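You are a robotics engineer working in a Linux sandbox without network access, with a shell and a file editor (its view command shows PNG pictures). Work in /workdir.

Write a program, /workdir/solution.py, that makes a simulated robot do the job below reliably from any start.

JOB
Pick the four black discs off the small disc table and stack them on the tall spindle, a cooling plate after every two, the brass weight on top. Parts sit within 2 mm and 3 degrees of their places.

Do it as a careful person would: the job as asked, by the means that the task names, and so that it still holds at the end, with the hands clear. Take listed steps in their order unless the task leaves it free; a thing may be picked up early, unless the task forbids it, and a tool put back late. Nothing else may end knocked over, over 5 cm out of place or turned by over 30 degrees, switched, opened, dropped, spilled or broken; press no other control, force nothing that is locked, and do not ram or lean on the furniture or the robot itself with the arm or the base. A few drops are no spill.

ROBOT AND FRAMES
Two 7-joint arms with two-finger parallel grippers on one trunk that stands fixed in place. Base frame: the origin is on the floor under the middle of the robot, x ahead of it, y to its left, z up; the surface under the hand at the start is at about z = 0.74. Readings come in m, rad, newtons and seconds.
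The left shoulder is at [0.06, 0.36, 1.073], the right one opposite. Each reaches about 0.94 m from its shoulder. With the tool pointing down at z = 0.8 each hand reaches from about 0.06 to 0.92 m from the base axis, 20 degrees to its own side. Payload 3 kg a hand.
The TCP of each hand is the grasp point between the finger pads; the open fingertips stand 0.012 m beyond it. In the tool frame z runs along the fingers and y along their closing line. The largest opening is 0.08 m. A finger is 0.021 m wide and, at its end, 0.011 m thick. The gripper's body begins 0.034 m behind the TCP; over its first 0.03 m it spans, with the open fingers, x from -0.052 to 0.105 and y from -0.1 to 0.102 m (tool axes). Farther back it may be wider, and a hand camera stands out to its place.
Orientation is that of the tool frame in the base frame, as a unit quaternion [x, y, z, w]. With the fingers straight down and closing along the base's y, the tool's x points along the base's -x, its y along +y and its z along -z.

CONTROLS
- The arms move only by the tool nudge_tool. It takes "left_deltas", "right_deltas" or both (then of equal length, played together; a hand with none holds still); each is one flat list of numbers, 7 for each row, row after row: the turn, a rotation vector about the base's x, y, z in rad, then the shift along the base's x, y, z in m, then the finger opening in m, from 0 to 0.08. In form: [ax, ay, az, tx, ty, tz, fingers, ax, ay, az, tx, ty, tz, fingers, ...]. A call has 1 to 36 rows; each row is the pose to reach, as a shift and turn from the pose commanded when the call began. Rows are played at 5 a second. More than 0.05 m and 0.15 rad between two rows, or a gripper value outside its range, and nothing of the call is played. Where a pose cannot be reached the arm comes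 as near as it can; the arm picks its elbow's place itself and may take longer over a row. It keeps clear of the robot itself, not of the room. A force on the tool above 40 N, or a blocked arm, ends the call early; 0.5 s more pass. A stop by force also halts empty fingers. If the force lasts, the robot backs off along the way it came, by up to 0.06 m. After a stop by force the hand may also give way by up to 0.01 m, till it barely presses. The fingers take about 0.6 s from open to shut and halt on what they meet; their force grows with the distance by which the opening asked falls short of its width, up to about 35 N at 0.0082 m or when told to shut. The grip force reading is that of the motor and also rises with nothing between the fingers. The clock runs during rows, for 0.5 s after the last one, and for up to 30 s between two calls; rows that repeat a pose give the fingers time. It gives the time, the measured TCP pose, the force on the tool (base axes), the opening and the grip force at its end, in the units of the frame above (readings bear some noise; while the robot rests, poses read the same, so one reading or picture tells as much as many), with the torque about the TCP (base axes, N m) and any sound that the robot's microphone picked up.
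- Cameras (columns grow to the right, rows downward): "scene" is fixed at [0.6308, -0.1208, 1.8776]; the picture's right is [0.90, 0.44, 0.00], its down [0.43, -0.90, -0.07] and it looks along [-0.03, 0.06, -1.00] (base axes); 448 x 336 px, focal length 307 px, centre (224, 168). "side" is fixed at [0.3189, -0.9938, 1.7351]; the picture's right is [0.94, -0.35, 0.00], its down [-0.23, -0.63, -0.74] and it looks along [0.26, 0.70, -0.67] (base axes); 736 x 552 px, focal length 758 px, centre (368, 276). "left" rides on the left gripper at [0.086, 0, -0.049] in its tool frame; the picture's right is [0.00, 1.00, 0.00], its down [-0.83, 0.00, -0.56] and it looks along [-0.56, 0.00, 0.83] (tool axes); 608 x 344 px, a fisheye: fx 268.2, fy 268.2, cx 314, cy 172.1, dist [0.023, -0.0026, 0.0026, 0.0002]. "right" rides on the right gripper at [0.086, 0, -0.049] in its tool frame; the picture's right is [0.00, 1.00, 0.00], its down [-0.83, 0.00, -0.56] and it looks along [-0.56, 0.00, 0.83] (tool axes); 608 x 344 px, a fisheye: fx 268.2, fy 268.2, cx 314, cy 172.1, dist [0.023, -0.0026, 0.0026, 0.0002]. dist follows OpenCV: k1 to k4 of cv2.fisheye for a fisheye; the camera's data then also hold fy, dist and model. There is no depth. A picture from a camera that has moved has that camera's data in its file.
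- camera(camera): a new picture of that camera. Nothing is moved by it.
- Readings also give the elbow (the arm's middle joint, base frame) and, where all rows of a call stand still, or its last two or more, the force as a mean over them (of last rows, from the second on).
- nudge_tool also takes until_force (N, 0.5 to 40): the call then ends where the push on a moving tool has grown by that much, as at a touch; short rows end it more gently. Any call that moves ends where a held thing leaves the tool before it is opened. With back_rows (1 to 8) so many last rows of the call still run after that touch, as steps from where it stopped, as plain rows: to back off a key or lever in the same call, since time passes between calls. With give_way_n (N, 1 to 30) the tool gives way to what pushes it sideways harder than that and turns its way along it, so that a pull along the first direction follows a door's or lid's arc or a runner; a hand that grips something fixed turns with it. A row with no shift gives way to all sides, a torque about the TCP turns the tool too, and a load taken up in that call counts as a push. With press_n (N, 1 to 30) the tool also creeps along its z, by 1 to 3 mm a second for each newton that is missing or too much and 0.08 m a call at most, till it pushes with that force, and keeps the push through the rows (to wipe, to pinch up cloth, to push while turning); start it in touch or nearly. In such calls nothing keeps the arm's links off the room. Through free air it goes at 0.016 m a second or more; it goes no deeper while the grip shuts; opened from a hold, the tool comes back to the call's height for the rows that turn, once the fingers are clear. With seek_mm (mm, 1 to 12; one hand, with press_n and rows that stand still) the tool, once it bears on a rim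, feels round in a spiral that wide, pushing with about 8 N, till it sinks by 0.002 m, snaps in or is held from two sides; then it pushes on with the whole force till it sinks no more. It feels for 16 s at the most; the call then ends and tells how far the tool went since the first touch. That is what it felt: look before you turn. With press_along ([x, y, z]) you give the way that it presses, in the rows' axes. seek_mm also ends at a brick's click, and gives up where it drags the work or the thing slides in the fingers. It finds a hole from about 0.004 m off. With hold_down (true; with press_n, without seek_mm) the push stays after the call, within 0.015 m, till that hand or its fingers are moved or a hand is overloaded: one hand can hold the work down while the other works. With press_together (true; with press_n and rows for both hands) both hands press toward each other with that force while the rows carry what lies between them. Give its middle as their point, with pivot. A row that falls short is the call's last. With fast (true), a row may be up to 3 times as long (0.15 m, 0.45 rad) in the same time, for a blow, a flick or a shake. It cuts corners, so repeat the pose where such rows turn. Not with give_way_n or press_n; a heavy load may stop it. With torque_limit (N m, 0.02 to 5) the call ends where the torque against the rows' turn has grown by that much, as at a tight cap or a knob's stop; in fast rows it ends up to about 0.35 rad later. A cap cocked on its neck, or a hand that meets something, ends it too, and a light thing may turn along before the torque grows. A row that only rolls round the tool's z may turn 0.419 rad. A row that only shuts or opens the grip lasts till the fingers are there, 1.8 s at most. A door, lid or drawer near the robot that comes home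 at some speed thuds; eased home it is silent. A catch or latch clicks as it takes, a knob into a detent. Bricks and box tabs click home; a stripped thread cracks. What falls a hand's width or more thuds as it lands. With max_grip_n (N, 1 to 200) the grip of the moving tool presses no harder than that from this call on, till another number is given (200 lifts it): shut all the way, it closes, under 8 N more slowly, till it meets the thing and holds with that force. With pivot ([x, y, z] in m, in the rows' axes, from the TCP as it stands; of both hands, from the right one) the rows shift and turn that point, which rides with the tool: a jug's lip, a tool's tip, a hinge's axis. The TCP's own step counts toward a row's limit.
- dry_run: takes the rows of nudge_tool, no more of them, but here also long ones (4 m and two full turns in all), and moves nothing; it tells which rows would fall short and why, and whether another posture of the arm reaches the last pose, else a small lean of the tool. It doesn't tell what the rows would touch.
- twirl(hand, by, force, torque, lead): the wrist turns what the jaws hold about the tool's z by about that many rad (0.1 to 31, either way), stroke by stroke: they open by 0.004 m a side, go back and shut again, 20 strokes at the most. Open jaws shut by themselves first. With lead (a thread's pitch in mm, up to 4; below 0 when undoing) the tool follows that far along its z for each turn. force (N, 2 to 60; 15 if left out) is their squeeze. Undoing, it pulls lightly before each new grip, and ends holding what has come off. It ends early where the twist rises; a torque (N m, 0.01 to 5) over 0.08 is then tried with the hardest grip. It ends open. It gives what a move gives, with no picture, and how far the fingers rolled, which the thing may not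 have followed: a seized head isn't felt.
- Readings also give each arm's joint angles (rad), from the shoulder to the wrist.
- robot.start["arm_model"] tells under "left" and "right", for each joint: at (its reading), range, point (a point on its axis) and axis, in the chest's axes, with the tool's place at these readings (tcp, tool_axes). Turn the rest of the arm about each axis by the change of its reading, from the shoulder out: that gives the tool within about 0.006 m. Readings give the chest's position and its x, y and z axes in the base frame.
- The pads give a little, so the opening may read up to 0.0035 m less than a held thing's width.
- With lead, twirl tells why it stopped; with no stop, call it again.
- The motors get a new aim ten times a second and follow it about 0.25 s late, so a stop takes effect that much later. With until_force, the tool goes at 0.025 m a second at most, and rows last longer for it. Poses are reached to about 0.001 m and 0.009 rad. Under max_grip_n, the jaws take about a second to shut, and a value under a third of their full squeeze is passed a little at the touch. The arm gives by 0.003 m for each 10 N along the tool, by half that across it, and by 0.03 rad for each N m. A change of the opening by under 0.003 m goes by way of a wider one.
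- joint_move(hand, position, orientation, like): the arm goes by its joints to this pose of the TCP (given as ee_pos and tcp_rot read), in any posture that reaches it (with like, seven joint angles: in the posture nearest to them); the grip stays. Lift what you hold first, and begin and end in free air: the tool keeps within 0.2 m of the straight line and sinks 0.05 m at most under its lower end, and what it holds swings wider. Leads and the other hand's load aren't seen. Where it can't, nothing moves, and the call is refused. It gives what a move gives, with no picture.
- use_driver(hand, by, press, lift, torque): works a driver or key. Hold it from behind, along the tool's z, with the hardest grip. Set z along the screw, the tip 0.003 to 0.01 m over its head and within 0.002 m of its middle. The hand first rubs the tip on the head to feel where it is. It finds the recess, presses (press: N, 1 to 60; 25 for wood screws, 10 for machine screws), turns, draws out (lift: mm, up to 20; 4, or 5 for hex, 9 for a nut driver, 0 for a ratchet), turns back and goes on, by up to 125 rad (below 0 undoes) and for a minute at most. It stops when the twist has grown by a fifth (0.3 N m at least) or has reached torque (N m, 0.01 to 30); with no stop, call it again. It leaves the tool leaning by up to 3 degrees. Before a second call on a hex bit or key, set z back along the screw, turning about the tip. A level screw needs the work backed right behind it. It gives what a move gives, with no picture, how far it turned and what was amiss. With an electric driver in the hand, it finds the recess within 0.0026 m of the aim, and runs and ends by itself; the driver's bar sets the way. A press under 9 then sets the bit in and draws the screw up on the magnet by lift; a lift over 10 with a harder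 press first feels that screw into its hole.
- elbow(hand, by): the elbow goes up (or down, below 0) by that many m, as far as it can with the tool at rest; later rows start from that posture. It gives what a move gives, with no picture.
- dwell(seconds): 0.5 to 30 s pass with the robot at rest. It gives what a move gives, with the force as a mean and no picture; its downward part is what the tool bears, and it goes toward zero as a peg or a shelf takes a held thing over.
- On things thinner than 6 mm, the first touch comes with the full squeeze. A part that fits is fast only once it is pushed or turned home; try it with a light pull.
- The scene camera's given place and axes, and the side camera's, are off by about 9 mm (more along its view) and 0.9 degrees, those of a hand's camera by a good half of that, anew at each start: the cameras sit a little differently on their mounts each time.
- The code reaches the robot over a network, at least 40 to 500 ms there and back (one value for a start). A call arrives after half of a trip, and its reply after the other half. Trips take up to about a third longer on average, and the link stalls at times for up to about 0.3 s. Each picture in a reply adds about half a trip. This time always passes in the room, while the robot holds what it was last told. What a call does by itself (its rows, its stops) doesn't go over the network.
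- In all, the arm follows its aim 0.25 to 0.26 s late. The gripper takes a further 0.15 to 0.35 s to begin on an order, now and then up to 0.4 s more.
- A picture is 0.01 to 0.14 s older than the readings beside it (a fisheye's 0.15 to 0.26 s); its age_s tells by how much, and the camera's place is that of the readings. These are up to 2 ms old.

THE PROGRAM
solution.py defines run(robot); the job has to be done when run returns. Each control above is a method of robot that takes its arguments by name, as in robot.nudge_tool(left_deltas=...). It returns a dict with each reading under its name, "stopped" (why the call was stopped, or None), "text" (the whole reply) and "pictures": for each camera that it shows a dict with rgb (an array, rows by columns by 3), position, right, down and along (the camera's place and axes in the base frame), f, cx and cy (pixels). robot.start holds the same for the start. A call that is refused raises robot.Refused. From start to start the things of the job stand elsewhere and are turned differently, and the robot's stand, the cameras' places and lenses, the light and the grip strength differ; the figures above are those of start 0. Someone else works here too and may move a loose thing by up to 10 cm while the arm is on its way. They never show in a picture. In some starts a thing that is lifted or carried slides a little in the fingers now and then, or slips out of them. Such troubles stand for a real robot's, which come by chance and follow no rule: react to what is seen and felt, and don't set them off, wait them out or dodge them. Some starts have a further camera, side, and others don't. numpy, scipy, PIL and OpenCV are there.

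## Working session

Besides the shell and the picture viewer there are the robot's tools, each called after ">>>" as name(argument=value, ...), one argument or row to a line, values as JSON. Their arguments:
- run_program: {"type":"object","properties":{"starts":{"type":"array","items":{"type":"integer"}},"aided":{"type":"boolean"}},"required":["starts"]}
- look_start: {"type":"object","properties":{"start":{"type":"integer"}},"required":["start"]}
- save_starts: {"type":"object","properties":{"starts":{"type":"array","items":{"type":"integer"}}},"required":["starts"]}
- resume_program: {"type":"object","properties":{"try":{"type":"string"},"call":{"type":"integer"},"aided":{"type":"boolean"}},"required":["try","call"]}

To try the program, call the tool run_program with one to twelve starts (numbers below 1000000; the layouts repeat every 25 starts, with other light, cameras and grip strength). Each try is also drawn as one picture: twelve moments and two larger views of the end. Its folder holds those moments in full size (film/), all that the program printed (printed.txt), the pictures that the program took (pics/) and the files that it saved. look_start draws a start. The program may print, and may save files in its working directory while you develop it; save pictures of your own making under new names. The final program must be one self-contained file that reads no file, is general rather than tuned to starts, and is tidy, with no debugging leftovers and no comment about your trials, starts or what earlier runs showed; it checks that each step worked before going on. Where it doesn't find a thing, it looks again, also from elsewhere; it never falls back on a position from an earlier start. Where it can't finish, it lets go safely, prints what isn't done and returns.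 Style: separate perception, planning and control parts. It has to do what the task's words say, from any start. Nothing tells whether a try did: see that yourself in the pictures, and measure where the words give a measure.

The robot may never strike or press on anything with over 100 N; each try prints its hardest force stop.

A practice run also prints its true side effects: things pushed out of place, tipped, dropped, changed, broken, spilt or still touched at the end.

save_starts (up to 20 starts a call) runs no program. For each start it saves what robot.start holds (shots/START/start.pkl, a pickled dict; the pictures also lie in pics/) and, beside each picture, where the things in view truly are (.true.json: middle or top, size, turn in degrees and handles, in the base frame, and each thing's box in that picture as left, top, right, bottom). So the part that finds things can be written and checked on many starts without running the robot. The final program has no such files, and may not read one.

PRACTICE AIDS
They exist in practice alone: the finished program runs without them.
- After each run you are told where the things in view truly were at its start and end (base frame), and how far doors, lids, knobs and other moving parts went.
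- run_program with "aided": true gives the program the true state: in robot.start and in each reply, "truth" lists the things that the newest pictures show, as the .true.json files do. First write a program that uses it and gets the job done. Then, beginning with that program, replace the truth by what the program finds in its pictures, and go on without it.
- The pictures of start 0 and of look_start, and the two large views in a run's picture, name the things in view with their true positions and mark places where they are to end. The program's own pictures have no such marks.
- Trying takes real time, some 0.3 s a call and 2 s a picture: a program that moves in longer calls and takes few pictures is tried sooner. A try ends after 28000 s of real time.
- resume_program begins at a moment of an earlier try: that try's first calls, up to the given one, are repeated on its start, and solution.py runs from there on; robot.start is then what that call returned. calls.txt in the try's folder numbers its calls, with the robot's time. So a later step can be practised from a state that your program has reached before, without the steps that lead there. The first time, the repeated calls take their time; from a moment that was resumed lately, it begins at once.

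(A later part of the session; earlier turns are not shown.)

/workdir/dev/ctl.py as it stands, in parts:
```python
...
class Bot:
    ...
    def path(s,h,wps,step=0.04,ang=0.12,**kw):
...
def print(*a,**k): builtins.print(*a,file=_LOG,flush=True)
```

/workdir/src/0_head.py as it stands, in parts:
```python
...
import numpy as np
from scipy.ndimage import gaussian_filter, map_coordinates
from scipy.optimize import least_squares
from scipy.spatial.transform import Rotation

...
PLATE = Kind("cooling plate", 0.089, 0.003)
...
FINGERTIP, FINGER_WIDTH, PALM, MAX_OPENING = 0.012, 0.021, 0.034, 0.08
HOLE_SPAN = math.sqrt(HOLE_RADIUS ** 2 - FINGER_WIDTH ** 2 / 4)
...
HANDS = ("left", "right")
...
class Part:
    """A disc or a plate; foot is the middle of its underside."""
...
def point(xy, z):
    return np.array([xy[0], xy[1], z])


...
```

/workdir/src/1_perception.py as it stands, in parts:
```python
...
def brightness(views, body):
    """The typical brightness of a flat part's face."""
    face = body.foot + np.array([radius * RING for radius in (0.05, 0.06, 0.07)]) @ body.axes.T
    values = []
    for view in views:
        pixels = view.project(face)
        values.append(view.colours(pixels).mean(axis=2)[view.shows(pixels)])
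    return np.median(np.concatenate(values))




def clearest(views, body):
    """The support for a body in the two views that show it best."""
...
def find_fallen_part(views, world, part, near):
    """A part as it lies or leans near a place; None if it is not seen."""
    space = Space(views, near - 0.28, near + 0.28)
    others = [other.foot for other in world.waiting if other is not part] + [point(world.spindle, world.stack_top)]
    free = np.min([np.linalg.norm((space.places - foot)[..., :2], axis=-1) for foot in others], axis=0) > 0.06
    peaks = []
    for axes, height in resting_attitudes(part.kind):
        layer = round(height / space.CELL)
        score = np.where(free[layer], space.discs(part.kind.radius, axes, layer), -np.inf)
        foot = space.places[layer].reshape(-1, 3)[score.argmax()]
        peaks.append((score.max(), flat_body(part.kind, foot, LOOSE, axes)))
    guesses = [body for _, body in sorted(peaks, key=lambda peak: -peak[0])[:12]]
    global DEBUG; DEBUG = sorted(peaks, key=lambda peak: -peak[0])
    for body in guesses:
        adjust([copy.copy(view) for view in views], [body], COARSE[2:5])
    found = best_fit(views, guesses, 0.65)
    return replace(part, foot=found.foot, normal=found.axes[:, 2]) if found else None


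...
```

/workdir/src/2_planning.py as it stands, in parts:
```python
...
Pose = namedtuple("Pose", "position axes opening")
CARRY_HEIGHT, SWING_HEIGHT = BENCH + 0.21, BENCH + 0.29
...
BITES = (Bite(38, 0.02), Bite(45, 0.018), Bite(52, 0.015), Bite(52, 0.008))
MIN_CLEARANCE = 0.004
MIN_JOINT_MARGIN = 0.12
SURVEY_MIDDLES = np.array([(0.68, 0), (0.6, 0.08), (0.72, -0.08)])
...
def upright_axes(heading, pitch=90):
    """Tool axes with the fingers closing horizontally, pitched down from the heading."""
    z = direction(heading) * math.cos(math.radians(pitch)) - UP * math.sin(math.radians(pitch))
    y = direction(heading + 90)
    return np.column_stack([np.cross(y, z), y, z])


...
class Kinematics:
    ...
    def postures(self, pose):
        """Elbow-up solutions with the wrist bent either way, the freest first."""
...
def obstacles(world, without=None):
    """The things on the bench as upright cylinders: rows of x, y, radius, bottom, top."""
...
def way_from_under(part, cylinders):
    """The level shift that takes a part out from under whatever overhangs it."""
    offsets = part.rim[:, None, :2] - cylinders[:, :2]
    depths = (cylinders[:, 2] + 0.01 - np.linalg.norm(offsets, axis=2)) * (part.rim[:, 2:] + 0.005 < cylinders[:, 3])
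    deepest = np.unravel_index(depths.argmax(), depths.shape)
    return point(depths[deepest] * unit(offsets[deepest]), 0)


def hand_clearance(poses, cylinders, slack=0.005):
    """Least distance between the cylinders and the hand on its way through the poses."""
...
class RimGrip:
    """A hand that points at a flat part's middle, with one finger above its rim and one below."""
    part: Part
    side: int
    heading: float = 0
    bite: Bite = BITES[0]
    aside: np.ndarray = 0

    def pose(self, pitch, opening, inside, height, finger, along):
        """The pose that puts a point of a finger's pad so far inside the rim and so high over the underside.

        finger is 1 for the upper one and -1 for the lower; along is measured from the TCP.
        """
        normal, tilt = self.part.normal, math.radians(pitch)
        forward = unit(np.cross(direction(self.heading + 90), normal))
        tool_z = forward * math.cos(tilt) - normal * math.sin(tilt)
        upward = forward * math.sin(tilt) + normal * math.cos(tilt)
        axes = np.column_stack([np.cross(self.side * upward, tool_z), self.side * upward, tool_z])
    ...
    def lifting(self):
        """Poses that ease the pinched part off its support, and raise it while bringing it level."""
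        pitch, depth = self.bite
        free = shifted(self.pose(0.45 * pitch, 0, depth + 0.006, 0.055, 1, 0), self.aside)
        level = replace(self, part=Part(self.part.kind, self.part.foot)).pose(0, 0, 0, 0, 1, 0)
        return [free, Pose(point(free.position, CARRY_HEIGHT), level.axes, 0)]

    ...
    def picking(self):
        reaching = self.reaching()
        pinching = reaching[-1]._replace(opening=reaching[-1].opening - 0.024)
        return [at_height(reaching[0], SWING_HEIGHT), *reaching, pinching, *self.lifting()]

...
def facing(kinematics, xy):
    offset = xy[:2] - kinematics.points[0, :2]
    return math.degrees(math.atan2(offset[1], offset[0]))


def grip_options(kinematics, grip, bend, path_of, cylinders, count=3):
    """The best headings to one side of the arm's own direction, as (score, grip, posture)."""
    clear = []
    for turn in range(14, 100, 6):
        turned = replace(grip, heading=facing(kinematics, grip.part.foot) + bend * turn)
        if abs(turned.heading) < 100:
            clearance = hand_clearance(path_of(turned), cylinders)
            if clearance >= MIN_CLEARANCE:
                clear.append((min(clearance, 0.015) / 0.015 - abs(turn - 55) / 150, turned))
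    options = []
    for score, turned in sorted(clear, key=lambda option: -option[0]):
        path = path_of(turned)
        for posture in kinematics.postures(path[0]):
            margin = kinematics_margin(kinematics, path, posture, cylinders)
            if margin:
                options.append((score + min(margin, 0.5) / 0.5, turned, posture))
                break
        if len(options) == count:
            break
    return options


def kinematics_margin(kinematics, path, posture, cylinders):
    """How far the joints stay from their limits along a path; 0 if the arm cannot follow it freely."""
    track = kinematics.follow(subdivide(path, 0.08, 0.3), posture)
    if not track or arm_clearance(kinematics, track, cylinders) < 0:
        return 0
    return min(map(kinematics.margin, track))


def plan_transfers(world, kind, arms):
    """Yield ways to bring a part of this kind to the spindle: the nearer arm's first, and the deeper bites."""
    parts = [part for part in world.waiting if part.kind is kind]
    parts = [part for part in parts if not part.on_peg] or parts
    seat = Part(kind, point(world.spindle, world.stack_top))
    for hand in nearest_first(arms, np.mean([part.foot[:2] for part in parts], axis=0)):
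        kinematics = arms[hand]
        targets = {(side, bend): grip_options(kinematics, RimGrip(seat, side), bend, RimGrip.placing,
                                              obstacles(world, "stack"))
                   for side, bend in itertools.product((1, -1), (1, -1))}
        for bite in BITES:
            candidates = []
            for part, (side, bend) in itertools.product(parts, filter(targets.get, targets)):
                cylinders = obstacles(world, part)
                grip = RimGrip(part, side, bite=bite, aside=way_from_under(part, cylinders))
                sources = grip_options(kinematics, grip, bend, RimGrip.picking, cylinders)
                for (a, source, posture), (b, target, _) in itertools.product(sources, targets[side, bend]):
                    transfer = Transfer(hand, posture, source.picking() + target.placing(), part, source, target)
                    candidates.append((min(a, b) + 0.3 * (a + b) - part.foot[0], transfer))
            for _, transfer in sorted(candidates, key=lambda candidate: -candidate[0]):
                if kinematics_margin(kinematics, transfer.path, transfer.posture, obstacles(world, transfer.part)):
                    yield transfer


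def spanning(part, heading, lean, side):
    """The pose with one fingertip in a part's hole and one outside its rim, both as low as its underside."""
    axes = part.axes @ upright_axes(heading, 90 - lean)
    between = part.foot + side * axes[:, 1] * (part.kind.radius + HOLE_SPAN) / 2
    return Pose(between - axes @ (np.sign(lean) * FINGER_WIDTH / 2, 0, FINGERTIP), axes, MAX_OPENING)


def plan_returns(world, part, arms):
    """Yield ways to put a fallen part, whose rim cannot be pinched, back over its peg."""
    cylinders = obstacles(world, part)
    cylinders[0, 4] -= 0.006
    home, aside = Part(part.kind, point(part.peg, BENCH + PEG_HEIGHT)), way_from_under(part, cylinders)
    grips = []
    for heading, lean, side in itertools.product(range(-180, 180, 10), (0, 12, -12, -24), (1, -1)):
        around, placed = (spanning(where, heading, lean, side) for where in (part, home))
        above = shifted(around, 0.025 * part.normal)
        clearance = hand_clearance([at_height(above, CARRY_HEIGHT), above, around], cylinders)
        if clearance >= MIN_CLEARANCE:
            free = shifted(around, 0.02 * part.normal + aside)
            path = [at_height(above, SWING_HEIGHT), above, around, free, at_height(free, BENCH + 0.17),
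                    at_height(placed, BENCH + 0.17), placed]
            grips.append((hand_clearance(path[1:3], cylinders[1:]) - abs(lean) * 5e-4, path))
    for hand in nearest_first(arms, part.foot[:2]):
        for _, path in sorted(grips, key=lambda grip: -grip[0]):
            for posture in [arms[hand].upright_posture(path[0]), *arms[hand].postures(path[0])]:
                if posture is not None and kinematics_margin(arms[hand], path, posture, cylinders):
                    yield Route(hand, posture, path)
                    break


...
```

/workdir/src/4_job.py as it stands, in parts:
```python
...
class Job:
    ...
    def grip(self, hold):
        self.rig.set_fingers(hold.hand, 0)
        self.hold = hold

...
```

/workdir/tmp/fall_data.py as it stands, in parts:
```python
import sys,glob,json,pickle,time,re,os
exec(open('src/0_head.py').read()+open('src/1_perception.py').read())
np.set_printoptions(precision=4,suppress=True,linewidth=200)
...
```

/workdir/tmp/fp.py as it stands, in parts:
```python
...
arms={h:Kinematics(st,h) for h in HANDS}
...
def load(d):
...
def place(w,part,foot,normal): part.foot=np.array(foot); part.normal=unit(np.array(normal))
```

```bash
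cd /workdir && cat src/4_job.py
```

```text
Hold = namedtuple("Hold", "hand width lowering leaving")


class Job:
    """Carries out the steps of the job, and checks each before the next."""
    ATTEMPTS, THREADING_ATTEMPTS = 8, 4

    def __init__(self, robot):
        self.rig = Rig(robot)
        self.mounts = dict.fromkeys(HANDS, FIXED)
        self.world = None
        self.hold = None
        self.tried = []

    def do(self):
        self.survey()
        for kind in ORDER:
            self.stack(kind)
        self.add_weight()

    def give_up(self):
        if self.hold:
            self.put_back()
        if self.world:
            self.take_posts()

    def left_to_do(self):
        stacked = len(self.world.stacked) if self.world else 0
        return ", ".join([kind.name for kind in ORDER[stacked:]] + ["brass weight"])

    # Looking

    def look(self, hand):
        return View(hand, self.rig.picture(hand), self.mounts[hand])

    def look_from(self, hand, poses):
        views = []
        for pose in poses:
            self.rig.travel(hand, pose)
            views.append(self.look(hand))
        return views

    def look_around(self, middle):
        return [view for hand in HANDS for view in self.look_from(hand, survey_poses(hand, middle))]

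    def take_posts(self):
        for hand in sorted(HANDS, key=lambda hand: self.rig.aim[hand].position[2]):
            self.rig.travel(hand, post(hand, self.world.spindle))

    def look_from_posts(self):
        self.take_posts()
        return [self.look(hand) for hand in HANDS]

    def search(self, find, views):
        """Apply a finder to the views and, while it gives None, to views from elsewhere."""
        found = find(views)
        for middle in SURVEY_MIDDLES[:2]:
            if found is None:
                found = find(self.look_around(middle))
        self.take_posts()
        return found

    def survey(self):
        for middle in SURVEY_MIDDLES:
            views = self.look_around(middle)
            layout = find_layout(views)
            if layout:
                self.world, self.mounts = layout
                self.locate_weight(views)
                return
        raise Failure("the discs, the plates and the spindle were not all found")

    def locate_weight(self, views):
        self.world.weight = self.search(lambda seen: find_weight(seen, self.world), views)
        if self.world.weight is None:
            raise Failure("the brass weight was not found")

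    def locate_part(self, part, views, last_place):
        """Find a part on its peg, else fallen near its last place, else near any peg."""
        found = find_waiting_part(views, part)
        for xy in (last_place[:2], *sorted(self.world.pegs, key=lambda peg: math.dist(peg, last_place[:2]))):
            if found is None:
                hand = nearest_first(self.rig.arms, xy)[0]
                found = find_fallen_part(self.look_from(hand, inspection_poses(hand, xy)), self.world, part, xy)
                self.take_posts()
        if found is None:
            raise Failure(f"a {part.kind.name} has left its peg and was not found")
        part.foot, part.normal = found.foot, found.normal

    def review(self, views, handled=None, last_place=None):
        """Bring the places of the loose things up to date: of a part just handled, and of any that has moved."""
        if handled:
            self.locate_part(handled, views, last_place)
        for part in self.world.waiting:
            if part is not handled and not (part.on_peg and find_waiting_part(views, part)):
                self.locate_part(part, views, part.foot)
        self.locate_weight(views)

    # Handling

    def approach(self, plans):
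        """Swing to the start of the first plan that the robot can follow to its end; None if there is none."""
        for plan in itertools.islice(untried_first(plans, self.tried), 12):
            self.tried.append(plan)
            if (self.rig.swing(plan.hand, plan.path[0], plan.posture)
                    and self.rig.can_follow(plan.hand, plan.path[1:])):
                return plan
            self.take_posts()
        return None

    def grip(self, hold):
        self.rig.set_fingers(hold.hand, 0)
        self.hold = hold

    def is_holding(self):
        return self.rig.pose(self.hold.hand).opening > max(self.hold.width - 0.004, 0.0004)

    def carry(self, poses, **pace):
        """Move the held thing, going on after a stop for as long as it is between the fingers."""
        hand, poses = self.hold.hand, [pose._replace(opening=0) for pose in poses]
        for _ in range(3):
            start = self.rig.aim[hand]
            if self.rig.move(hand, poses, **pace):
                return True
            if not self.is_holding():
                break
            poses = still_ahead(start, poses, self.rig.aim[hand])
        return False

    def release(self, opening):
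        self.rig.set_fingers(self.hold.hand, opening)
        self.hold = None

    def put_back(self):
        """Open the hand; if it still holds its load, that first goes back to where it was taken."""
        rig, (hand, _, lowering, leaving) = self.rig, self.hold
        if not self.is_holding():
            return self.release(leaving[0].opening)
        high, *low = (pose._replace(opening=0) for pose in lowering)
        rig.move(hand, [at_height(rig.aim[hand], high.position[2]), high], step=0.03)
        rig.move(hand, low, until_force=6)
        self.release(leaving[0].opening)
        rig.move(hand, leaving, until_force=12)

    # Discs and plates

    def stack(self, kind):
        for _ in range(self.ATTEMPTS):
            transfer = self.approach(plan_transfers(self.world, kind, self.rig.arms))
            if transfer is None:
                self.return_to_peg(kind)
                continue
            if self.pick(transfer) and self.thread(transfer):
                self.set_down(transfer)
                self.check_seat(transfer.part)
                return
            if self.hold:
                self.put_back()
            pose = self.rig.pose(transfer.hand)
            self.review(self.look_from_posts(), transfer.part, pose.position + kind.radius * pose.axes[:, 2])
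        raise Failure(f"a {kind.name} could not be put on the spindle")

    def pick(self, transfer):
        rig, hand = self.rig, transfer.hand
        above, beside, around = transfer.source.reaching()
        free, raised = transfer.source.lifting()
        if not (rig.move(hand, [at_height(above, BENCH + 0.13)]) and rig.move(hand, [beside, around], until_force=8)):
            rig.move(hand, [at_height(beside, rig.aim[hand].position[2]), above], until_force=15)
            return False
        self.grip(Hold(hand, transfer.part.kind.thickness, [raised, free, around], [around, beside]))
        return self.carry([free, raised], step=0.016, turn=0.11)

    def thread(self, transfer):
        """Bring the held part's hole over the spindle's tip; False if it has left the hand or will not go on."""
        rig, hand, kind = self.rig, transfer.hand, transfer.part.kind
        above, over, _ = transfer.target.threading()
        if not self.carry([above, over], step=0.03):
            return False
        for _ in range(self.THREADING_ATTEMPTS):
            rig.adopt_pose(hand)
            middle = self.watch_held_part(hand, kind)
            if middle is None:
                break
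            _, over, on = transfer.target.threading(rig.aim[hand].axes.T @ (middle - rig.aim[hand].position))
            rig.move(hand, [over])
            rig.move(hand, [on], until_force=6)
            middle = find_held_part(self.look(OTHER[hand]), kind, rig.pose(hand))
            if middle is not None and is_on_shaft(self.world, middle):
                return True
            rig.move(hand, [over], step=0.012)
        return False

    def watch_held_part(self, hand, kind):
        """The held part's middle as the other hand sees it, from its post or else from beside that."""
        for swerve in (0, 30):
            view, = self.look_from(OTHER[hand], [post(OTHER[hand], self.world.spindle, swerve)])
            middle = find_held_part(view, kind, self.rig.pose(hand))
            if middle is not None:
                break
        return middle

    def set_down(self, transfer):
        rig, hand = self.rig, transfer.hand
        self.release(0.012)
        rig.move(hand, transfer.target.lowering(), step=0.008, turn=0.1, until_force=12)
        clear, raised = transfer.target.leaving()
        rig.move(hand, [at_height(clear, max(clear.position[2], rig.aim[hand].position[2])), raised])

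    def check_seat(self, part):
        views = self.look_from_posts()
        if self.search(lambda seen: find_seated_part(seen, self.world, part.kind), views) is None:
            raise Failure(f"a {part.kind.name} does not lie flat on the spindle")
        self.world.waiting.remove(part)
        self.world.stacked.append(part.kind)
        self.review(views)

    def return_to_peg(self, kind):
        """Lift a fallen part by its hole and its rim, and let it down over its peg."""
        part = next((part for part in self.world.waiting if not part.on_peg), None)
        route = part and self.approach(plan_returns(self.world, part, self.rig.arms))
        if route is None:
            raise Failure(f"no arm has a free way to bring a {kind.name} to the spindle")
        rig, hand = self.rig, route.hand
        _, above, around, free, raised, over, placed = route.path
        rig.move(hand, [at_height(above, BENCH + 0.13)])
        if rig.move(hand, [above], until_force=6):
            rig.touch_down(hand, around)
            self.grip(Hold(hand, part.kind.radius - HOLE_RADIUS, [raised, free, around], [above]))
            if self.is_holding() and self.carry([free, raised, over], step=0.012, turn=0.08):
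                rig.touch_down(hand, placed)
            self.release(MAX_OPENING)
        last_place = rig.pose(hand).position
        self.review(self.look_from_posts(), part, last_place)

    # The weight

    def add_weight(self):
        for _ in range(self.ATTEMPTS):
            pick = self.approach(plan_weight_picks(self.world, self.rig.arms))
            if pick is None:
                raise Failure("no arm has a free way to bring the brass weight to the spindle")
            if self.take_weight(pick) and self.thread_weight(pick):
                self.release(pick.reaching[0].opening)
            elif self.hold:
                self.put_back()
            self.locate_weight(self.look_from_posts())
            if is_on_shaft(self.world, self.world.weight) and self.world.weight[2] == self.world.stack_top:
                return
        raise Failure("the brass weight could not be put on the spindle")

    def take_weight(self, pick):
        rig, hand = self.rig, pick.hand
        if not rig.move(hand, pick.reaching[1:2]):
            return False
        foot = refind_weight(self.look(hand), self.world.weight)
        if foot is None:
            return False
        above, around, eased, aside, raised = (
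            shifted(pose, foot - self.world.weight) for pose in pick.reaching[1:] + pick.lifting)
        if not rig.move(hand, [above, around], until_force=6):
            return False
        self.grip(Hold(hand, 2 * COLLAR_RADIUS, [raised, aside, eased, around], [around]))
        if abs(rig.pose(hand).opening - self.hold.width) > 0.004:
            self.release(around.opening)
            return False
        rig.move(hand, [eased, aside], until_force=15)
        return self.carry([raised], step=0.02) and self.is_holding()

    def thread_weight(self, pick):
        """Lower the held weight down the shaft; False if it has left the hand or will not go on."""
        rig, hand, axes = self.rig, pick.hand, pick.reaching[0].axes
        for _ in range(self.THREADING_ATTEMPTS):
            rig.adopt_pose(hand)
            foot = find_held_weight(self.look(hand), rig.pose(hand))
            offset = WEIGHT_GRIP_HEIGHT * UP if foot is None else rig.pose(hand).position - foot
            over, low = weight_threading(self.world, axes, offset)
            if not (self.carry([over], step=0.03) and self.is_holding()):
                break
            rig.move(hand, [shifted(low, 0.008 * UP)], step=0.004, give_way_n=2)
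            rig.adopt_pose(hand)
            rig.move(hand, [at_height(rig.aim[hand], low.position[2])], until_force=5)
            if rig.pose(hand).position[2] < low.position[2] + 0.018:
                return True
            rig.move(hand, [at_height(rig.aim[hand], over.position[2])], step=0.01)
        return False


def run(robot):
    job = Job(robot)
    try:
        job.do()
    except (Failure, robot.Refused) as reason:
        print(f"Stopped: {reason}. Not stacked: {job.left_to_do()}.")
        job.give_up()
    else:
        print("Done: four discs, two cooling plates and the brass weight are on the spindle.")
```

```bash
cd /workdir && ls dev tmp runs && cat dev/harness.py dev/spy_run.py dev/drop.py tmp/cfg.py && cat tmp/fp.py tmp/t3.py tmp/plan_test.py
```

```text
dev:
build.sh
ctl.py
drop.py
geo.py
harness.py
kin.py
lg.sh
lifts.py
mk.sh
show.sh
slides.py
spy_run.py
sum.py

runs:
002_start1
004_start0
005_start0
006_start0
007_start0
008_start0
009_start0
010_start0
011_start0
012_start0
013_start0
014_start0
015_start0
016_start0
017_start0
018_start0
019_start1
019_start2
019_start3
019_start4
019_start7
019_start8
020_start10
020_start5
020_start6
020_start9
021_start11
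021_start12
021_start13
022_start14
022_start15
023_start16
023_start17
023_start18
023_start19
023_start20
023_start21
023_start22
023_start23
023_start24
023_start25
023_start26
023_start27
024_start15
024_start20
024_start24
024_start25
024_start5
024_start9
025_start20
026_start40
026_start41
026_start42
026_start43
027_start44
027_start45
027_start46
027_start47
027_start48
027_start49
027_start50
027_start51
027_start52
027_start53
027_start54
027_start55
028_start20
028_start24
028_start50
028_start53
029_start8
030_start1
030_start2
030_start3
030_start4
031_start8
032_start8
033_start8

tmp:
a.py
b.py
cal_013_start0.pkl
cal_019_start1.pkl
cal_019_start2.pkl
cal_019_start3.pkl
cal_019_start4.pkl
cal_019_start7.pkl
cal_019_start8.pkl
cal_020_start10.pkl
cal_020_start5.pkl
cal_020_start6.pkl
cal_020_start9.pkl
card.png
cfg.py
cs.pkl
e1.py
e2.py
e3.py
e4.py
e5.py
e6.py
e7.py
e8.py
e9.py
f1.py
f2.py
f2sum.py
fall_data.py
fallback_v1.py
fp.py
lay.py
o1
o2
p1.py
p10.py
p11.py
p2.py
p3.py
p4.py
p5.py
p6.py
p7.py
p8.py
p9.py
pa.txt
pb.txt
plan_test.py
pt.py
s.png
src_v1
t1.py
t2.py
t3.py
z.png

# ======== development harness ========
import builtins, time as _time, pickle as _pickle, traceback as _tb
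np.set_printoptions(precision=4, suppress=True, linewidth=220)
_LOG = open('log.txt', 'w')
def log(*a): builtins.print(*a, file=_LOG, flush=True)
def _f(v, k=3): return '(' + ' '.join(('%.' + str(k) + 'f') % x for x in v) + ')'
class Spy:
    def __init__(s, robot):
        s._r = robot; s.start = robot.start; s.Refused = robot.Refused; s.n = 0; s.truth = robot.start.get('truth'); s.last = robot.start; s.w = None
    def near(s, p, word=''):
        ts = [t for t in s.truth or [] if word in t['name']]
        return min(ts, key=lambda t: np.linalg.norm(np.array(t['centre'])[:len(p)] - p)) if ts else None
    def __getattr__(s, name):
        def call(**kw):
            s.n += 1
            try: r = getattr(s._r, name)(**kw)
            except s._r.Refused as e:
                log(s.n, name, 'REFUSED', str(e)[:300]); raise
            if r.get('truth'): s.truth = r['truth']
            if 'left_ee_pos' in r: s.last = r
            h = kw.get('hand') or ('left' if 'left_deltas' in kw else 'right')
            if name == 'camera': log(s.n, 'cam', kw['camera'])
            elif name == 'dry_run':
                bad = {k: v for k, v in r.items() if 'short' in k}
                log(s.n, 'dry', h, str(bad)[:300])
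            else:
                p = np.array(r[h + '_ee_pos']); R = Rotation.from_quat(r[h + '_tcp_rot']).as_matrix()
                line = '%d %s%s t%.0f %s p%.0f F%s o%.1f g%.0f' % (s.n, h[0], name[0], r['time'], _f(p), -np.degrees(np.arcsin(np.clip(R[2, 2], -1, 1))), _f(r[h + '_contact_force'], 0), 1e3 * r[h + '_opening'], r[h + '_finger_force'])
                t = s.near(p + 0.06 * R[:, 2])
                if t and np.linalg.norm(np.array(t['centre']) - p) < 0.15:
                    line += ' |%s %s t%s in%s' % (t['name'][:5], _f(t['centre']), t['tilt'], _f(1e3 * R.T @ (np.array(t['centre']) - p), 0))
                if r.get('stopped'): line += ' STOP ' + r['stopped'][:110]
                for l in r['text'].split('\n'):
                    if not l.startswith(('stops so', 'stopped', 'time', 'left_', 'right_', 'chest', 'taken', 'left joints', 'right joints')) and l.strip(): line += ' >>' + l[:200]
                log(line)
            t = s.near(np.zeros(2), 'brass')
            if t:
                w = np.array(t['centre'])
                if s.w is not None and np.linalg.norm(w - s.w) > 0.01 and abs(w[2] - 0.757) < 0.002 and abs(s.w[2] - 0.757) < 0.002: log('   WEIGHT MOVED', s.w, w)
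                s.w = w
            return r
        return call
def true_world(spy):
    T = spy.truth
    D = sorted([np.array(t['centre'][:2]) for t in T if t['name'] == 'black disc'], key=tuple); P = sorted([np.array(t['centre'][:2]) for t in T if 'plate' in t['name']], key=tuple)
    W = [np.array(t['centre'][:2]) for t in T if 'brass' in t['name']]
    parts = [Part(DISC, d) for d in D] + [Part(PLATE, p) for p in P]
    for p, n in zip(parts, 'BADCFE'): p.n = n
    return World(D[0] + (-.0005, -.222), np.mean(D, 0), D + P, parts, W[0] if W else None)

_run = run
def run(robot):
    spy = Spy(robot)
    import functools
    def traced(name, fn):
        @functools.wraps(fn)
        def inner(*a, **k):
            t0 = _time.process_time(); r = fn(*a, **k)
            if name == 'find_fallen_part':
                FALLS.append(([dict(v.__dict__, image=v.image.astype(np.float16)) for v in a[0]], dict(spindle=a[1].spindle, table=a[1].table, pegs=a[1].pegs, weight=a[1].weight, stacked=[k.name for k in a[1].stacked], waiting=[(q.kind.name, q.foot, q.peg, q is a[2]) for q in a[1].waiting]), a[3], spy.truth))
                _pickle.dump(FALLS, open('falls.pkl', 'wb'))
            log('   *', name, (None if r is None else 'ok' if name == 'find_layout' else (r.foot, r.normal) if isinstance(r, Part) else r), '%.1fs' % (_time.process_time() - t0)); return r
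        return inner
    g = globals()
    for name in [n for n in g if n.startswith(('find_', 'refind_', 'lies_'))]: g[name] = traced(name, g[name])
    _clearest = best_fit
    def bf(views, guesses, least):
        b = _clearest(views, guesses, 0)
        t = [copy.copy(v) for v in views]; adjust(t, [copy.copy(b)], FINE[-2:]); log('     fit', b.foot, 'support %.2f/%.2f' % (clearest(t, b), least))
        return _clearest(views, guesses, least)
    if VERBOSE: g['best_fit'] = bf
    _approach = Job.approach
    def approach(self, plans):
        p = _approach(self, plans)
        if p is None: log('   no plan'); return p
        what = p.part.kind.name if hasattr(p, 'part') else 'brass weight' if hasattr(p, 'reaching') else 'return'
        log('---', what, p.hand, *([p.part.foot, p.source.side, tuple(p.source.bite), round(p.source.heading), round(p.target.heading)] if hasattr(p, 'source') else [p.path[2].position, p.path[2].axes[:, 2], p.path[2].axes[:, 0]])); return p
    Job.approach = approach
    try: _run(spy)
    except Exception: log(_tb.format_exc()); builtins.print('CRASH', _tb.format_exc()[-600:])
VERBOSE = True
FALLS = []

# ---- forced drops, for practising the recovery ----
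_rng = np.random.default_rng()
_pick = Job.pick
def _dropping_pick(self, transfer):
    part = transfer.part
    if getattr(part, 'dropped', False) or len(self.world.stacked) not in DROP_AT: return _pick(self, transfer)
    part.dropped = True
    rig, hand = self.rig, transfer.hand
    above, beside, around = transfer.source.reaching(); free, raised = transfer.source.lifting()
    rig.move(hand, [at_height(above, BENCH + 0.13)]); rig.move(hand, [beside, around], until_force=8); rig.set_fingers(hand, 0)
    path = subdivide([rig.aim[hand], free, raised], 0.01, 0.1)
    mode = DROP_MODE if isinstance(DROP_MODE, str) else _rng.choice(DROP_MODE)
    if mode == 'lift': path = path[:_rng.integers(5, len(path))]
    elif mode == 'carry':
        a = transfer.target.threading()[0]; path = [free, raised, interpolate(raised, a, 10)[_rng.integers(1, 8)]]
    elif mode == 'beyond':
        f = direction(transfer.source.heading) * _rng.uniform(0.05, 0.09); path = [free, raised, shifted(raised, f), shifted(free, f)]
    log('DROP', mode, path[-1].position)
    rig.move(hand, path, step=0.02, turn=0.11); rig.set_fingers(hand, 0.03); rig.robot.dwell(seconds=1); p = rig.aim[hand]; rig.move(hand, [shifted(p, -0.04 * p.axes[:, 2])]); rig.robot.dwell(seconds=1)
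    return False
Job.pick = _dropping_pick
DROP_AT, DROP_MODE = (0, 2, 4, 5), ('lift', 'carry', 'beyond')
import sys,pickle,time,glob
exec(''.join(open(f).read() for f in sorted(glob.glob('src/[012]_*.py'))))
np.set_printoptions(precision=4,suppress=True,linewidth=200)
st=pickle.load(open('runs/004_start0/start_full.pkl','rb'))
arms={h:Kinematics(st,h) for h in HANDS}
KIND={k.name:k for k in (DISC,PLATE)}
def load(d):
    out=[]
    for views,w,near,truth in pickle.load(open(d+'/falls.pkl','rb')):
        V=[]
        for dct in views:
            v=View.__new__(View); v.__dict__.update(dct); v.image=v.image.astype(np.float32); V.append(v)
        parts=[Part(KIND[n],f,peg=p) for n,f,p,_ in w['waiting']]; part=[p for p,r in zip(parts,w['waiting']) if r[3]][0]
        out.append((V,World(w['spindle'],w['table'],w['pegs'],parts,w['weight'],[KIND[n] for n in w['stacked']]),part,near,truth))
    return out
def place(w,part,foot,normal): part.foot=np.array(foot); part.normal=unit(np.array(normal))
exec(open('tmp/fp.py').read())
for d,i,foot,n in (('runs/030_start3',-1,[ 0.9011, -0.319 ,  0.7807],[0.2632, 0.3627, 0.894 ]),('runs/030_start1',-1,[ 0.9436, -0.156 ,  0.779 ],[ 0.2951, -0.3204,  0.9002]),('runs/030_start4',-1,[0.5848, 0.0889, 0.7625],[-0.029 , -0.1473,  0.9887])):
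    V,w,_,near,T=load(d)[i]; part=min(w.waiting,key=lambda p:np.linalg.norm(p.foot-foot)); place(w,part,foot,n)
    cyl=obstacles(w,part); aside=way_from_under(part,cyl); print(d,aside)
    for bite in BITES+(Bite(26,0.012),):
      for side in (1,-1):
        print(bite,side,' '.join('%d:%d'%(h,1e3*c) for h in range(-130,131,10) for c in [hand_clearance(RimGrip(part,side,h,bite,aside).picking(),cyl)] if c>-0.001))
import sys,json,glob,pickle,time
exec(open('src/0_head.py').read()+open('src/2_planning.py').read())
st=pickle.load(open('runs/004_start0/start_full.pkl','rb'))
arms={h:Kinematics(st,h) for h in HANDS}
def truth_world(s):
    th={}
    for f in glob.glob(f'shots/{s}/pics/*.true.json'):
        for t in json.load(open(f))['things']: th[(t['name'],tuple(t['centre']))]=t
    D=sorted([np.array(k[1][:2]) for k in th if k[0]=='black disc'],key=tuple); P=sorted([np.array(k[1][:2]) for k in th if 'plate' in k[0]],key=tuple)
    W=[point(k[1],BENCH) for k in th if 'brass' in k[0]][0]
    parts=[Part(DISC,point(d,0.812)) for d in D]+[Part(PLATE,point(p,0.812)) for p in P]
    for p,n in zip(parts,'BADCFE'): p.n=n
    return World(D[0]+(-.0005,-.222),np.mean(D,0),D+P,parts,W)
def plan_all(w):
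    out=[]
    for kind in ORDER:
        t=next(plan_transfers(w,kind,arms),None)
        if t is None: out.append('NONE'); return out
        pk,pl=t.source.picking(),t.target.placing()
        tr=arms[t.hand].follow(subdivide(pk+pl,.08,.3),t.posture)
        out.append('%s%s%+d p%d %d>%d c%d/%d m%.1f'%(t.part.n,t.hand[0],t.source.side,t.source.bite.pitch,t.source.heading,t.target.heading,1e3*hand_clearance(pk,obstacles(w,t.part)),1e3*hand_clearance(pl,obstacles(w,'stack')),min(map(arms[t.hand].margin,tr))))
        w.waiting.remove(t.part); w.stacked.append(kind)
    p=next(plan_weight_picks(w,arms),None)
    out.append('NONE' if p is None else 'W%s %d c%d %s'%(p.hand[0],np.degrees(np.arctan2(*(-p.reaching[0].axes[1::-1,0]))),1e3*hand_clearance(p.reaching,obstacles(w,'weight'),0),np.round((p.lifting[1].position-p.reaching[-1].position)*1e3)))
    return out
if __name__=='__main__':
  for s in map(int,sys.argv[1:]):
    t0=time.time(); out=plan_all(truth_world(s))
    print(s,'%.0fs'%(time.time()-t0),'|'.join(out),flush=True)
```

```bash
cd /workdir && cat dev/sum.py dev/lifts.py dev/show.sh; cat log.txt | tail -30
```

```text
import sys,re,glob
for d in sys.argv[1:]:
    try: L=open(d+'/log.txt').read().split('\n')
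    except Exception as e: print(d,e); continue
    out=[]; depth=[]; sup={}; last=[]; cur=None; maxf=0
    for l in L:
        m=re.search(r' o([\d.]+) g(\d+) \|(\w+).* in\((\S+) (\S+) (\S+)\)',l)
        f=re.search(r' F\((\S+) (\S+) (\S+)\)',l)
        if f: maxf=max(maxf,sum(float(x)**2 for x in f.groups())**.5)
        if l.startswith('---'): cur=[]; depth.append(cur)
        elif m and cur is not None and int(m[2])>3 and (0.1<float(m[1])<4 and m[3]!='brass' or m[3]=='brass' and float(m[1])>45): cur.append(int(m[6]))
        s=re.search(r'support ([\d.]+)/',l)
        if s: last.append(float(s[1]))
        if l.startswith('   * '):
            n=l.split()[1]
            if last: sup[n]=min(sup.get(n,1),last[-1])
            last=[]
        if re.search(r'WEIGHT|REFUSED|Error|>>|short|STOP|\* \w+ (None|False)',l): out.append('    [%d] '%len(depth)+re.sub(r'stopped in |\(\w+ hand\): |; the commanded.*','',l)[:190])
    print(d[5:],' '.join('%d-%d'%(c[0],max(c)) if c else '-' for c in depth),'F%d'%maxf,'sup',*['%.2f'%v for v in sup.values()])
    for o in out[:int(14)]: print(o)
import sys,re,math
for d in sys.argv[1:]:
    try: L=open(d+'/log.txt').read().split('\n')
    except Exception: continue
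    rows=[];cur=None;gmax=0
    for l in L:
        if l.startswith('---'):
            cur={'kind':'c' if 'plate' in l else 'w' if ('brass' in l or 'weight' in l) else 'd','hand':'l' if 'left' in l else 'r','s':[],'stop':0}; rows.append(cur); continue
        m=re.search(r'^\d+ (\w)n t\d+ \(.*?\) p(-?\d+) F\(.*?\) o([\d.]+) g(\d+)(?: \|(\w+).* t(\d+) in\((\S+) (\S+) (\S+)\))?',l)
        if m and cur is not None and int(m[4])>8:
            gmax=max(gmax,int(m[4]))
            if 'left the tool' in l: cur['stop']+=1
            if m[5] and cur['kind']!='w':
                R=89 if m[5]=='small' else 87.5
                y,z=int(m[8]),int(m[9]); rel=math.radians(int(m[2])-int(m[6]))
                cur['s'].append((z-R*math.cos(rel),float(m[3]),int(m[4])))
    out=[]
    for r in rows:
        if not r['s']: continue
        s=r['s']; held=[x for x in s if 0.1<x[1]<4]
        out.append('%s%s %4.0f>%4s g%2d%s'%('P' if r['kind']=='c' else 'd',r['hand'],s[0][0],'%.0f'%held[0][0] if held else 'DROP',held[0][2] if held else 0,'!' if r['stop'] else ' '))
    print(d[5:].ljust(12),'G%2d'%gmax,' |'.join(out))
#!/bin/bash
# compact log from the first DROP on
awk '/^DROP/{on=1} on' $1/log.txt | grep -v -E '^[0-9]+ (cam|dry .* \{\}|[lr]j )|find_weight|  fit ' | sed -E 's/stopped in |\((left|right) hand\): |; the comm.*//g; s/the force on the tool changed by as much as was asked/touch/; s/array//g' | cut -c1-${2:-170}
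```

```bash
cd /workdir && python3 - <<'EOF'
import re
p='src/1_perception.py'; s=open(p).read()
s=s.replace("    global DEBUG; DEBUG = sorted(peaks, key=lambda peak: -peak[0])\n","")
s=s.replace("    return np.median(np.concatenate(values))\n\n\n\n\n","    return np.median(np.concatenate(values))\n\n\n")
open(p,'w').write(s)
p='src/0_head.py'; s=open(p).read()
s=s.replace("import gaussian_filter, map_coordinates","import gaussian_filter").replace("from scipy.optimize import least_squares\n","")
open(p,'w').write(s)
p='src/2_planning.py'; s=open(p).read()
s=s.replace('''def spanning(part, heading, lean, side):
    """The pose with one fingertip in a part's hole and one outside its rim, both as low as its underside."""
    axes = part.axes @ upright_axes(heading, 90 - lean)
    between = part.foot + side * axes[:, 1] * (part.kind.radius + HOLE_SPAN) / 2
    return Pose(between - axes @ (np.sign(lean) * FINGER_WIDTH / 2, 0, FINGERTIP), axes, MAX_OPENING)
''','''def spanning(part, heading, side):
    """The pose with one fingertip in a part's hole and one outside its rim, both as low as its underside."""
    axes = part.axes @ upright_axes(heading)
    return Pose(part.foot + axes @ (0, side * (part.kind.radius + HOLE_SPAN) / 2, -FINGERTIP), axes, MAX_OPENING)
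''')
s=s.replace('''    for heading, lean, side in itertools.product(range(-180, 180, 10), (0, 12, -12, -24), (1, -1)):
        around, placed = (spanning(where, heading, lean, side) for where in (part, home))''','''    for heading, side in itertools.product(range(-180, 180, 10), (1, -1)):
        around, placed = spanning(part, heading, side), spanning(home, heading, side)''')
s=s.replace("grips.append((hand_clearance(path[1:3], cylinders[1:]) - abs(lean) * 5e-4, path))","grips.append((hand_clearance(path[1:3], cylinders[1:]), path))")
s=s.replace('''    aside: np.ndarray = 0

''','''    aside: np.ndarray = 0
    swerve: float = 0

''')
s=s.replace('''        level = replace(self, part=Part(self.part.kind, self.part.foot)).pose(0, 0, 0, 0, 1, 0)
        return [free, Pose(point(free.position, CARRY_HEIGHT), level.axes, 0)]''','''        level = RimGrip(Part(self.part.kind, self.part.foot), self.side, self.heading + self.swerve)
        return [free, level.pose(0, 0, 0, 0, 1, 0)._replace(position=point(free.position, CARRY_HEIGHT))]''')
s=s.replace('''def grip_options(kinematics, grip, bend, path_of, cylinders, count=3):
    """The best headings to one side of the arm's own direction, as (score, grip, posture)."""
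    clear = []
    for turn in range(14, 100, 6):
        turned = replace(grip, heading=facing(kinematics, grip.part.foot) + bend * turn)
        if abs(turned.heading) < 100:
''','''def grip_options(kinematics, grip, bend, turns, path_of, cylinders, count=3):
    """The best headings, turned by one of the angles from the arm's own direction, as (score, grip, posture)."""
    clear = []
    for turn in turns:
        turned = replace(grip, heading=facing(kinematics, grip.part.foot) + bend * turn,
                         swerve=bend * (np.clip(turn, LEVEL_TURNS[0], LEVEL_TURNS[-1]) - turn))
        if abs(turned.heading + turned.swerve) < 100:
''')
s=s.replace("grip_options(kinematics, RimGrip(seat, side), bend, RimGrip.placing,","grip_options(kinematics, RimGrip(seat, side), bend, LEVEL_TURNS, RimGrip.placing,")
s=s.replace("sources = grip_options(kinematics, grip, bend, RimGrip.picking, cylinders)","turns = LEVEL_TURNS if part.on_peg else STEEP_TURNS\n                sources = grip_options(kinematics, grip, bend, turns, RimGrip.picking, cylinders)")
s=s.replace("MIN_CLEARANCE = 0.004\n","# How far a hand may point away from its arm's own direction while it is level, and while it is pitched down.\nLEVEL_TURNS, STEEP_TURNS = range(14, 100, 6), range(-46, 140, 6)\nMIN_CLEARANCE = 0.004\n")
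open(p,'w').write(s)
EOF
sed -i 's/parts=\[Part(DISC,point(d,0.812)) for d in D\]+\[Part(PLATE,point(p,0.812)) for p in P\]/parts=[Part(DISC,point(d,0.812),peg=d) for d in D]+[Part(PLATE,point(p,0.812),peg=p) for p in P]/' tmp/plan_test.py
cat > tmp/t3.py <<'EOF'
exec(open('tmp/fp.py').read())
for d,i,foot,n in (('runs/030_start3',-1,[ 0.9011, -0.319 ,  0.7807],[0.2632, 0.3627, 0.894 ]),('runs/030_start1',-1,[ 0.9436, -0.156 ,  0.779 ],[ 0.2951, -0.3204,  0.9002]),('runs/030_start4',-1,[0.5848, 0.0889, 0.7625],[-0.029 , -0.1473,  0.9887])):
    V,w,_,near,T=load(d)[i]; part=min(w.waiting,key=lambda p:np.linalg.norm(p.foot-foot)); place(w,part,foot,n)
    t0=time.time()
    t=next(plan_transfers(w,part.kind,arms),None)
    print(d,part.kind.name,'%.0fs'%(time.time()-t0),t and (t.hand,t.source.side,t.source.bite,t.source.heading,t.source.swerve,t.target.heading))
    t0=time.time()
    r=next(plan_returns(w,part,arms),None); print('  return','%.0fs'%(time.time()-t0),r and (r.hand,r.path[2].position))
EOF
OMP_NUM_THREADS=1 python3 tmp/t3.py
```

```text
runs/030_start3 cooling plate 5s None
  return 1s None
runs/030_start1 cooling plate 4s None
  return 3s None
runs/030_start4 black disc 3s None
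  return 0s None
```

```bash
cd /workdir && cat > tmp/t4.py <<'EOF'
exec(open('tmp/fp.py').read())
for d,i,foot,n in (('runs/030_start3',-1,[ 0.9011, -0.319 ,  0.7807],[0.2632, 0.3627, 0.894 ]),('runs/030_start1',-1,[ 0.9436, -0.156 ,  0.779 ],[ 0.2951, -0.3204,  0.9002]),('runs/030_start4',-1,[0.5848, 0.0889, 0.7625],[-0.029 , -0.1473,  0.9887])):
    V,w,_,near,T=load(d)[i]; part=min(w.waiting,key=lambda p:np.linalg.norm(p.foot-foot)); place(w,part,foot,n)
    cyl=obstacles(w,part); aside=way_from_under(part,cyl); print(d,aside,w.spindle,w.table,[p for p in w.pegs])
    for bite in BITES:
      for side in (1,-1):
        out=[]
        for h in range(-130,131,10):
            g=RimGrip(part,side,h,bite,aside)
            c=hand_clearance(g.picking()[:-1],cyl)
            if c>-0.001:
                s=''
                for hand in HANDS:
                    k=arms[hand]; path=g.picking()[:-1]
                    ps=k.postures(path[0]); s+=hand[0]+''.join('1' if kinematics_margin(k,path,p,cyl) else '0' for p in ps)
                out.append('%d:%d%s'%(h,1e3*c,s))
        print(bite,side,' '.join(out))
EOF
OMP_NUM_THREADS=1 python3 tmp/t4.py
```

```text
runs/030_start3 [ 0.014  -0.0301  0.    ] [ 0.6275 -0.1957] [0.7334 0.1298] [array([0.6295, 0.0265]), array([0.63  , 0.2338]), array([0.8366, 0.0256]), array([0.8374, 0.2331]), array([ 0.8356, -0.1814]), array([ 0.8353, -0.3916])]
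Bite(pitch=38, depth=0.02) 1 80:0lr 90:11lr 100:13lr 110:17lr 120:5lr
Bite(pitch=38, depth=0.02) -1 -10:0lr1 0:1lr1 10:0lr1 80:0lr 90:11lr 100:23lr 110:17lr 120:5lr
Bite(pitch=45, depth=0.018) 1 80:0lr 90:13lr 100:16lr 110:23lr 120:16lr 130:3lr
Bite(pitch=45, depth=0.018) -1 -10:0lr1 0:5lr1 10:4lr1 80:0lr 90:13lr 100:25lr 110:27lr 120:16lr 130:3lr
Bite(pitch=52, depth=0.015) 1 80:0lr 90:14lr 100:20lr 110:27lr 120:24lr 130:15lr
Bite(pitch=52, depth=0.015) -1 0:4lr1 10:2lr1 80:0lr 90:14lr 100:25lr 110:30lr 120:24lr 130:14lr
Bite(pitch=52, depth=0.008) 1 80:0lr 90:12lr 100:25lr 110:30lr 120:29lr 130:19lr
Bite(pitch=52, depth=0.008) -1 -10:0lr1 0:7lr1 10:2lr1 80:0lr 90:12lr 100:25lr 110:30lr 120:29lr 130:18lr
runs/030_start1 [ 0. -0.  0.] [ 0.6292 -0.0446] [0.7339 0.2814] [array([0.6301, 0.1776]), array([0.8375, 0.1778]), array([0.63  , 0.3848]), array([0.8378, 0.3854]), array([ 0.8374, -0.0295]), array([ 0.8376, -0.2397])]
Bite(pitch=38, depth=0.02) 1 -110:6lr -100:0lr -90:0lr
Bite(pitch=38, depth=0.02) -1 -110:6lr -100:0lr -90:0lr
Bite(pitch=45, depth=0.018) 1 -120:5lr -110:18lr -100:1lr
Bite(pitch=45, depth=0.018) -1 -120:5lr -110:14lr -100:1lr
Bite(pitch=52, depth=0.015) 1 -130:4lr -120:17lr -110:23lr -100:1lr 0:0lr1
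Bite(pitch=52, depth=0.015) -1 -130:4lr -120:16lr -110:18lr -100:1lr
Bite(pitch=52, depth=0.008) 1 -130:7lr -120:20lr -110:26lr -100:4lr -90:0lr -50:0lr -40:0lr -30:0lr 0:1lr1
Bite(pitch=52, depth=0.008) -1 -130:7lr -120:21lr -110:22lr -100:4lr -90:0lr -50:0lr -40:0lr -30:0lr
runs/030_start4 [ 0.0156 -0.0215  0.    ] [ 0.5275 -0.0443] [0.6347 0.2806] [array([0.5305, 0.178 ]), array([0.7374, 0.1764]), array([0.739 , 0.3836]), array([0.532 , 0.3846]), array([ 0.7355, -0.0306]), array([ 0.734 , -0.2404])]
Bite(pitch=38, depth=0.02) 1 
Bite(pitch=38, depth=0.02) -1 
Bite(pitch=45, depth=0.018) 1 
Bite(pitch=45, depth=0.018) -1 
Bite(pitch=52, depth=0.015) 1 
Bite(pitch=52, depth=0.015) -1 
Bite(pitch=52, depth=0.008) 1 
Bite(pitch=52, depth=0.008) -1 
```

```bash
cd /workdir && cat > tmp/t5.py <<'EOF'
exec(open('tmp/fp.py').read())
for d,i,foot,n in (('runs/030_start3',-1,[ 0.9011, -0.319 ,  0.7807],[0.2632, 0.3627, 0.894 ]),):
    V,w,_,near,T=load(d)[i]; part=min(w.waiting,key=lambda p:np.linalg.norm(p.foot-foot)); place(w,part,foot,n)
    cyl=obstacles(w,part); aside=way_from_under(part,cyl); k=arms['right']
    seat = Part(PLATE, point(w.spindle, w.stack_top))
    for side in (1,-1):
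      for bend in (1,-1):
        print(side,bend,[(round(s,2),round(g.heading),p.round(1)) for s,g,p in grip_options(k,RimGrip(seat,side),bend,LEVEL_TURNS,RimGrip.placing,obstacles(w,'stack'))])
    for h in (0,4,8):
      for sw in (-60,-40,-20,0,20,40,60):
        g=RimGrip(part,-1,h,BITES[1],aside,sw); path=g.picking()
        ps=k.postures(path[0])
        print(h,sw,'%.1f'%(1e3*hand_clearance(path,cyl)),[(p.round(1),round(kinematics_margin(k,path,p,cyl),2)) for p in ps])
EOF
OMP_NUM_THREADS=1 python3 tmp/t5.py
```

```text
1 1 [(np.float64(1.28), 60, array([-1.4,  1.1,  1.3,  2.4,  1.4,  0.5, -1.3])), (np.float64(1.24), 54, array([-0.2,  0.3,  0. ,  2.5,  2. ,  1.4, -1.2])), (np.float64(1.11), 48, array([-0.1,  0.2,  0.1,  2.6,  2.2,  1.3, -1.3]))]
1 -1 [(np.float64(1.35), -40, array([ 0.8,  0.4, -0. ,  2.3, -1.7,  1.5, -2. ])), (np.float64(1.32), -34, array([ 0.7,  0.4, -0. ,  2.3, -1.8,  1.5, -2. ])), (np.float64(1.31), -46, array([ 0.8,  0.5, -0. ,  2.2, -1.6,  1.6, -2.1]))]
-1 1 []
-1 -1 [(np.float64(1.35), -40, array([ 0.7,  0.4,  0. ,  2.3, -1.7,  1.5,  1.1])), (np.float64(1.32), -34, array([ 0.7,  0.4,  0.1,  2.3, -1.8,  1.5,  1.1])), (np.float64(1.31), -46, array([ 0.7,  0.5,  0. ,  2.2, -1.6,  1.6,  1.1]))]
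0 -60 2.9 [(array([ 0. ,  0.5,  0. ,  1.7, -0.6,  0.6, -1.2]), np.float64(0.14))]
0 -40 5.1 [(array([ 0. ,  0.5,  0. ,  1.7, -0.6,  0.6, -1.2]), 0)]
0 -20 5.1 [(array([ 0. ,  0.5,  0. ,  1.7, -0.6,  0.6, -1.2]), 0)]
0 0 2.1 [(array([ 0. ,  0.5,  0. ,  1.7, -0.6,  0.6, -1.2]), 0)]
0 20 0.6 [(array([ 0. ,  0.5,  0. ,  1.7, -0.6,  0.6, -1.2]), 0)]
0 40 -1.2 [(array([ 0. ,  0.5,  0. ,  1.7, -0.6,  0.6, -1.2]), 0)]
0 60 -3.3 [(array([ 0. ,  0.5,  0. ,  1.7, -0.6,  0.6, -1.2]), 0)]
4 -60 6.1 [(array([ 0. ,  0.5,  0.1,  1.7, -0.5,  0.5, -1.4]), 0)]
4 -40 6.1 [(array([ 0. ,  0.5,  0.1,  1.7, -0.5,  0.5, -1.4]), 0)]
4 -20 4.7 [(array([ 0. ,  0.5,  0.1,  1.7, -0.5,  0.5, -1.4]), 0)]
4 0 3.3 [(array([ 0. ,  0.5,  0.1,  1.7, -0.5,  0.5, -1.4]), 0)]
4 20 -0.8 [(array([ 0. ,  0.5,  0.1,  1.7, -0.5,  0.5, -1.4]), 0)]
4 40 -1.1 [(array([ 0. ,  0.5,  0.1,  1.7, -0.5,  0.5, -1.4]), 0)]
4 60 -4.0 [(array([ 0. ,  0.5,  0.1,  1.7, -0.5,  0.5, -1.4]), 0)]
8 -60 4.3 [(array([-0. ,  0.5,  0.1,  1.7, -0.4,  0.5, -1.5]), 0)]
8 -40 4.3 [(array([-0. ,  0.5,  0.1,  1.7, -0.4,  0.5, -1.5]), 0)]
8 -20 2.9 [(array([-0. ,  0.5,  0.1,  1.7, -0.4,  0.5, -1.5]), 0)]
8 0 0.8 [(array([-0. ,  0.5,  0.1,  1.7, -0.4,  0.5, -1.5]), 0)]
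8 20 0.5 [(array([-0. ,  0.5,  0.1,  1.7, -0.4,  0.5, -1.5]), 0)]
8 40 -0.5 [(array([-0. ,  0.5,  0.1,  1.7, -0.4,  0.5, -1.5]), 0)]
8 60 -3.0 [(array([-0. ,  0.5,  0.1,  1.7, -0.4,  0.5, -1.5]), 0)]
```

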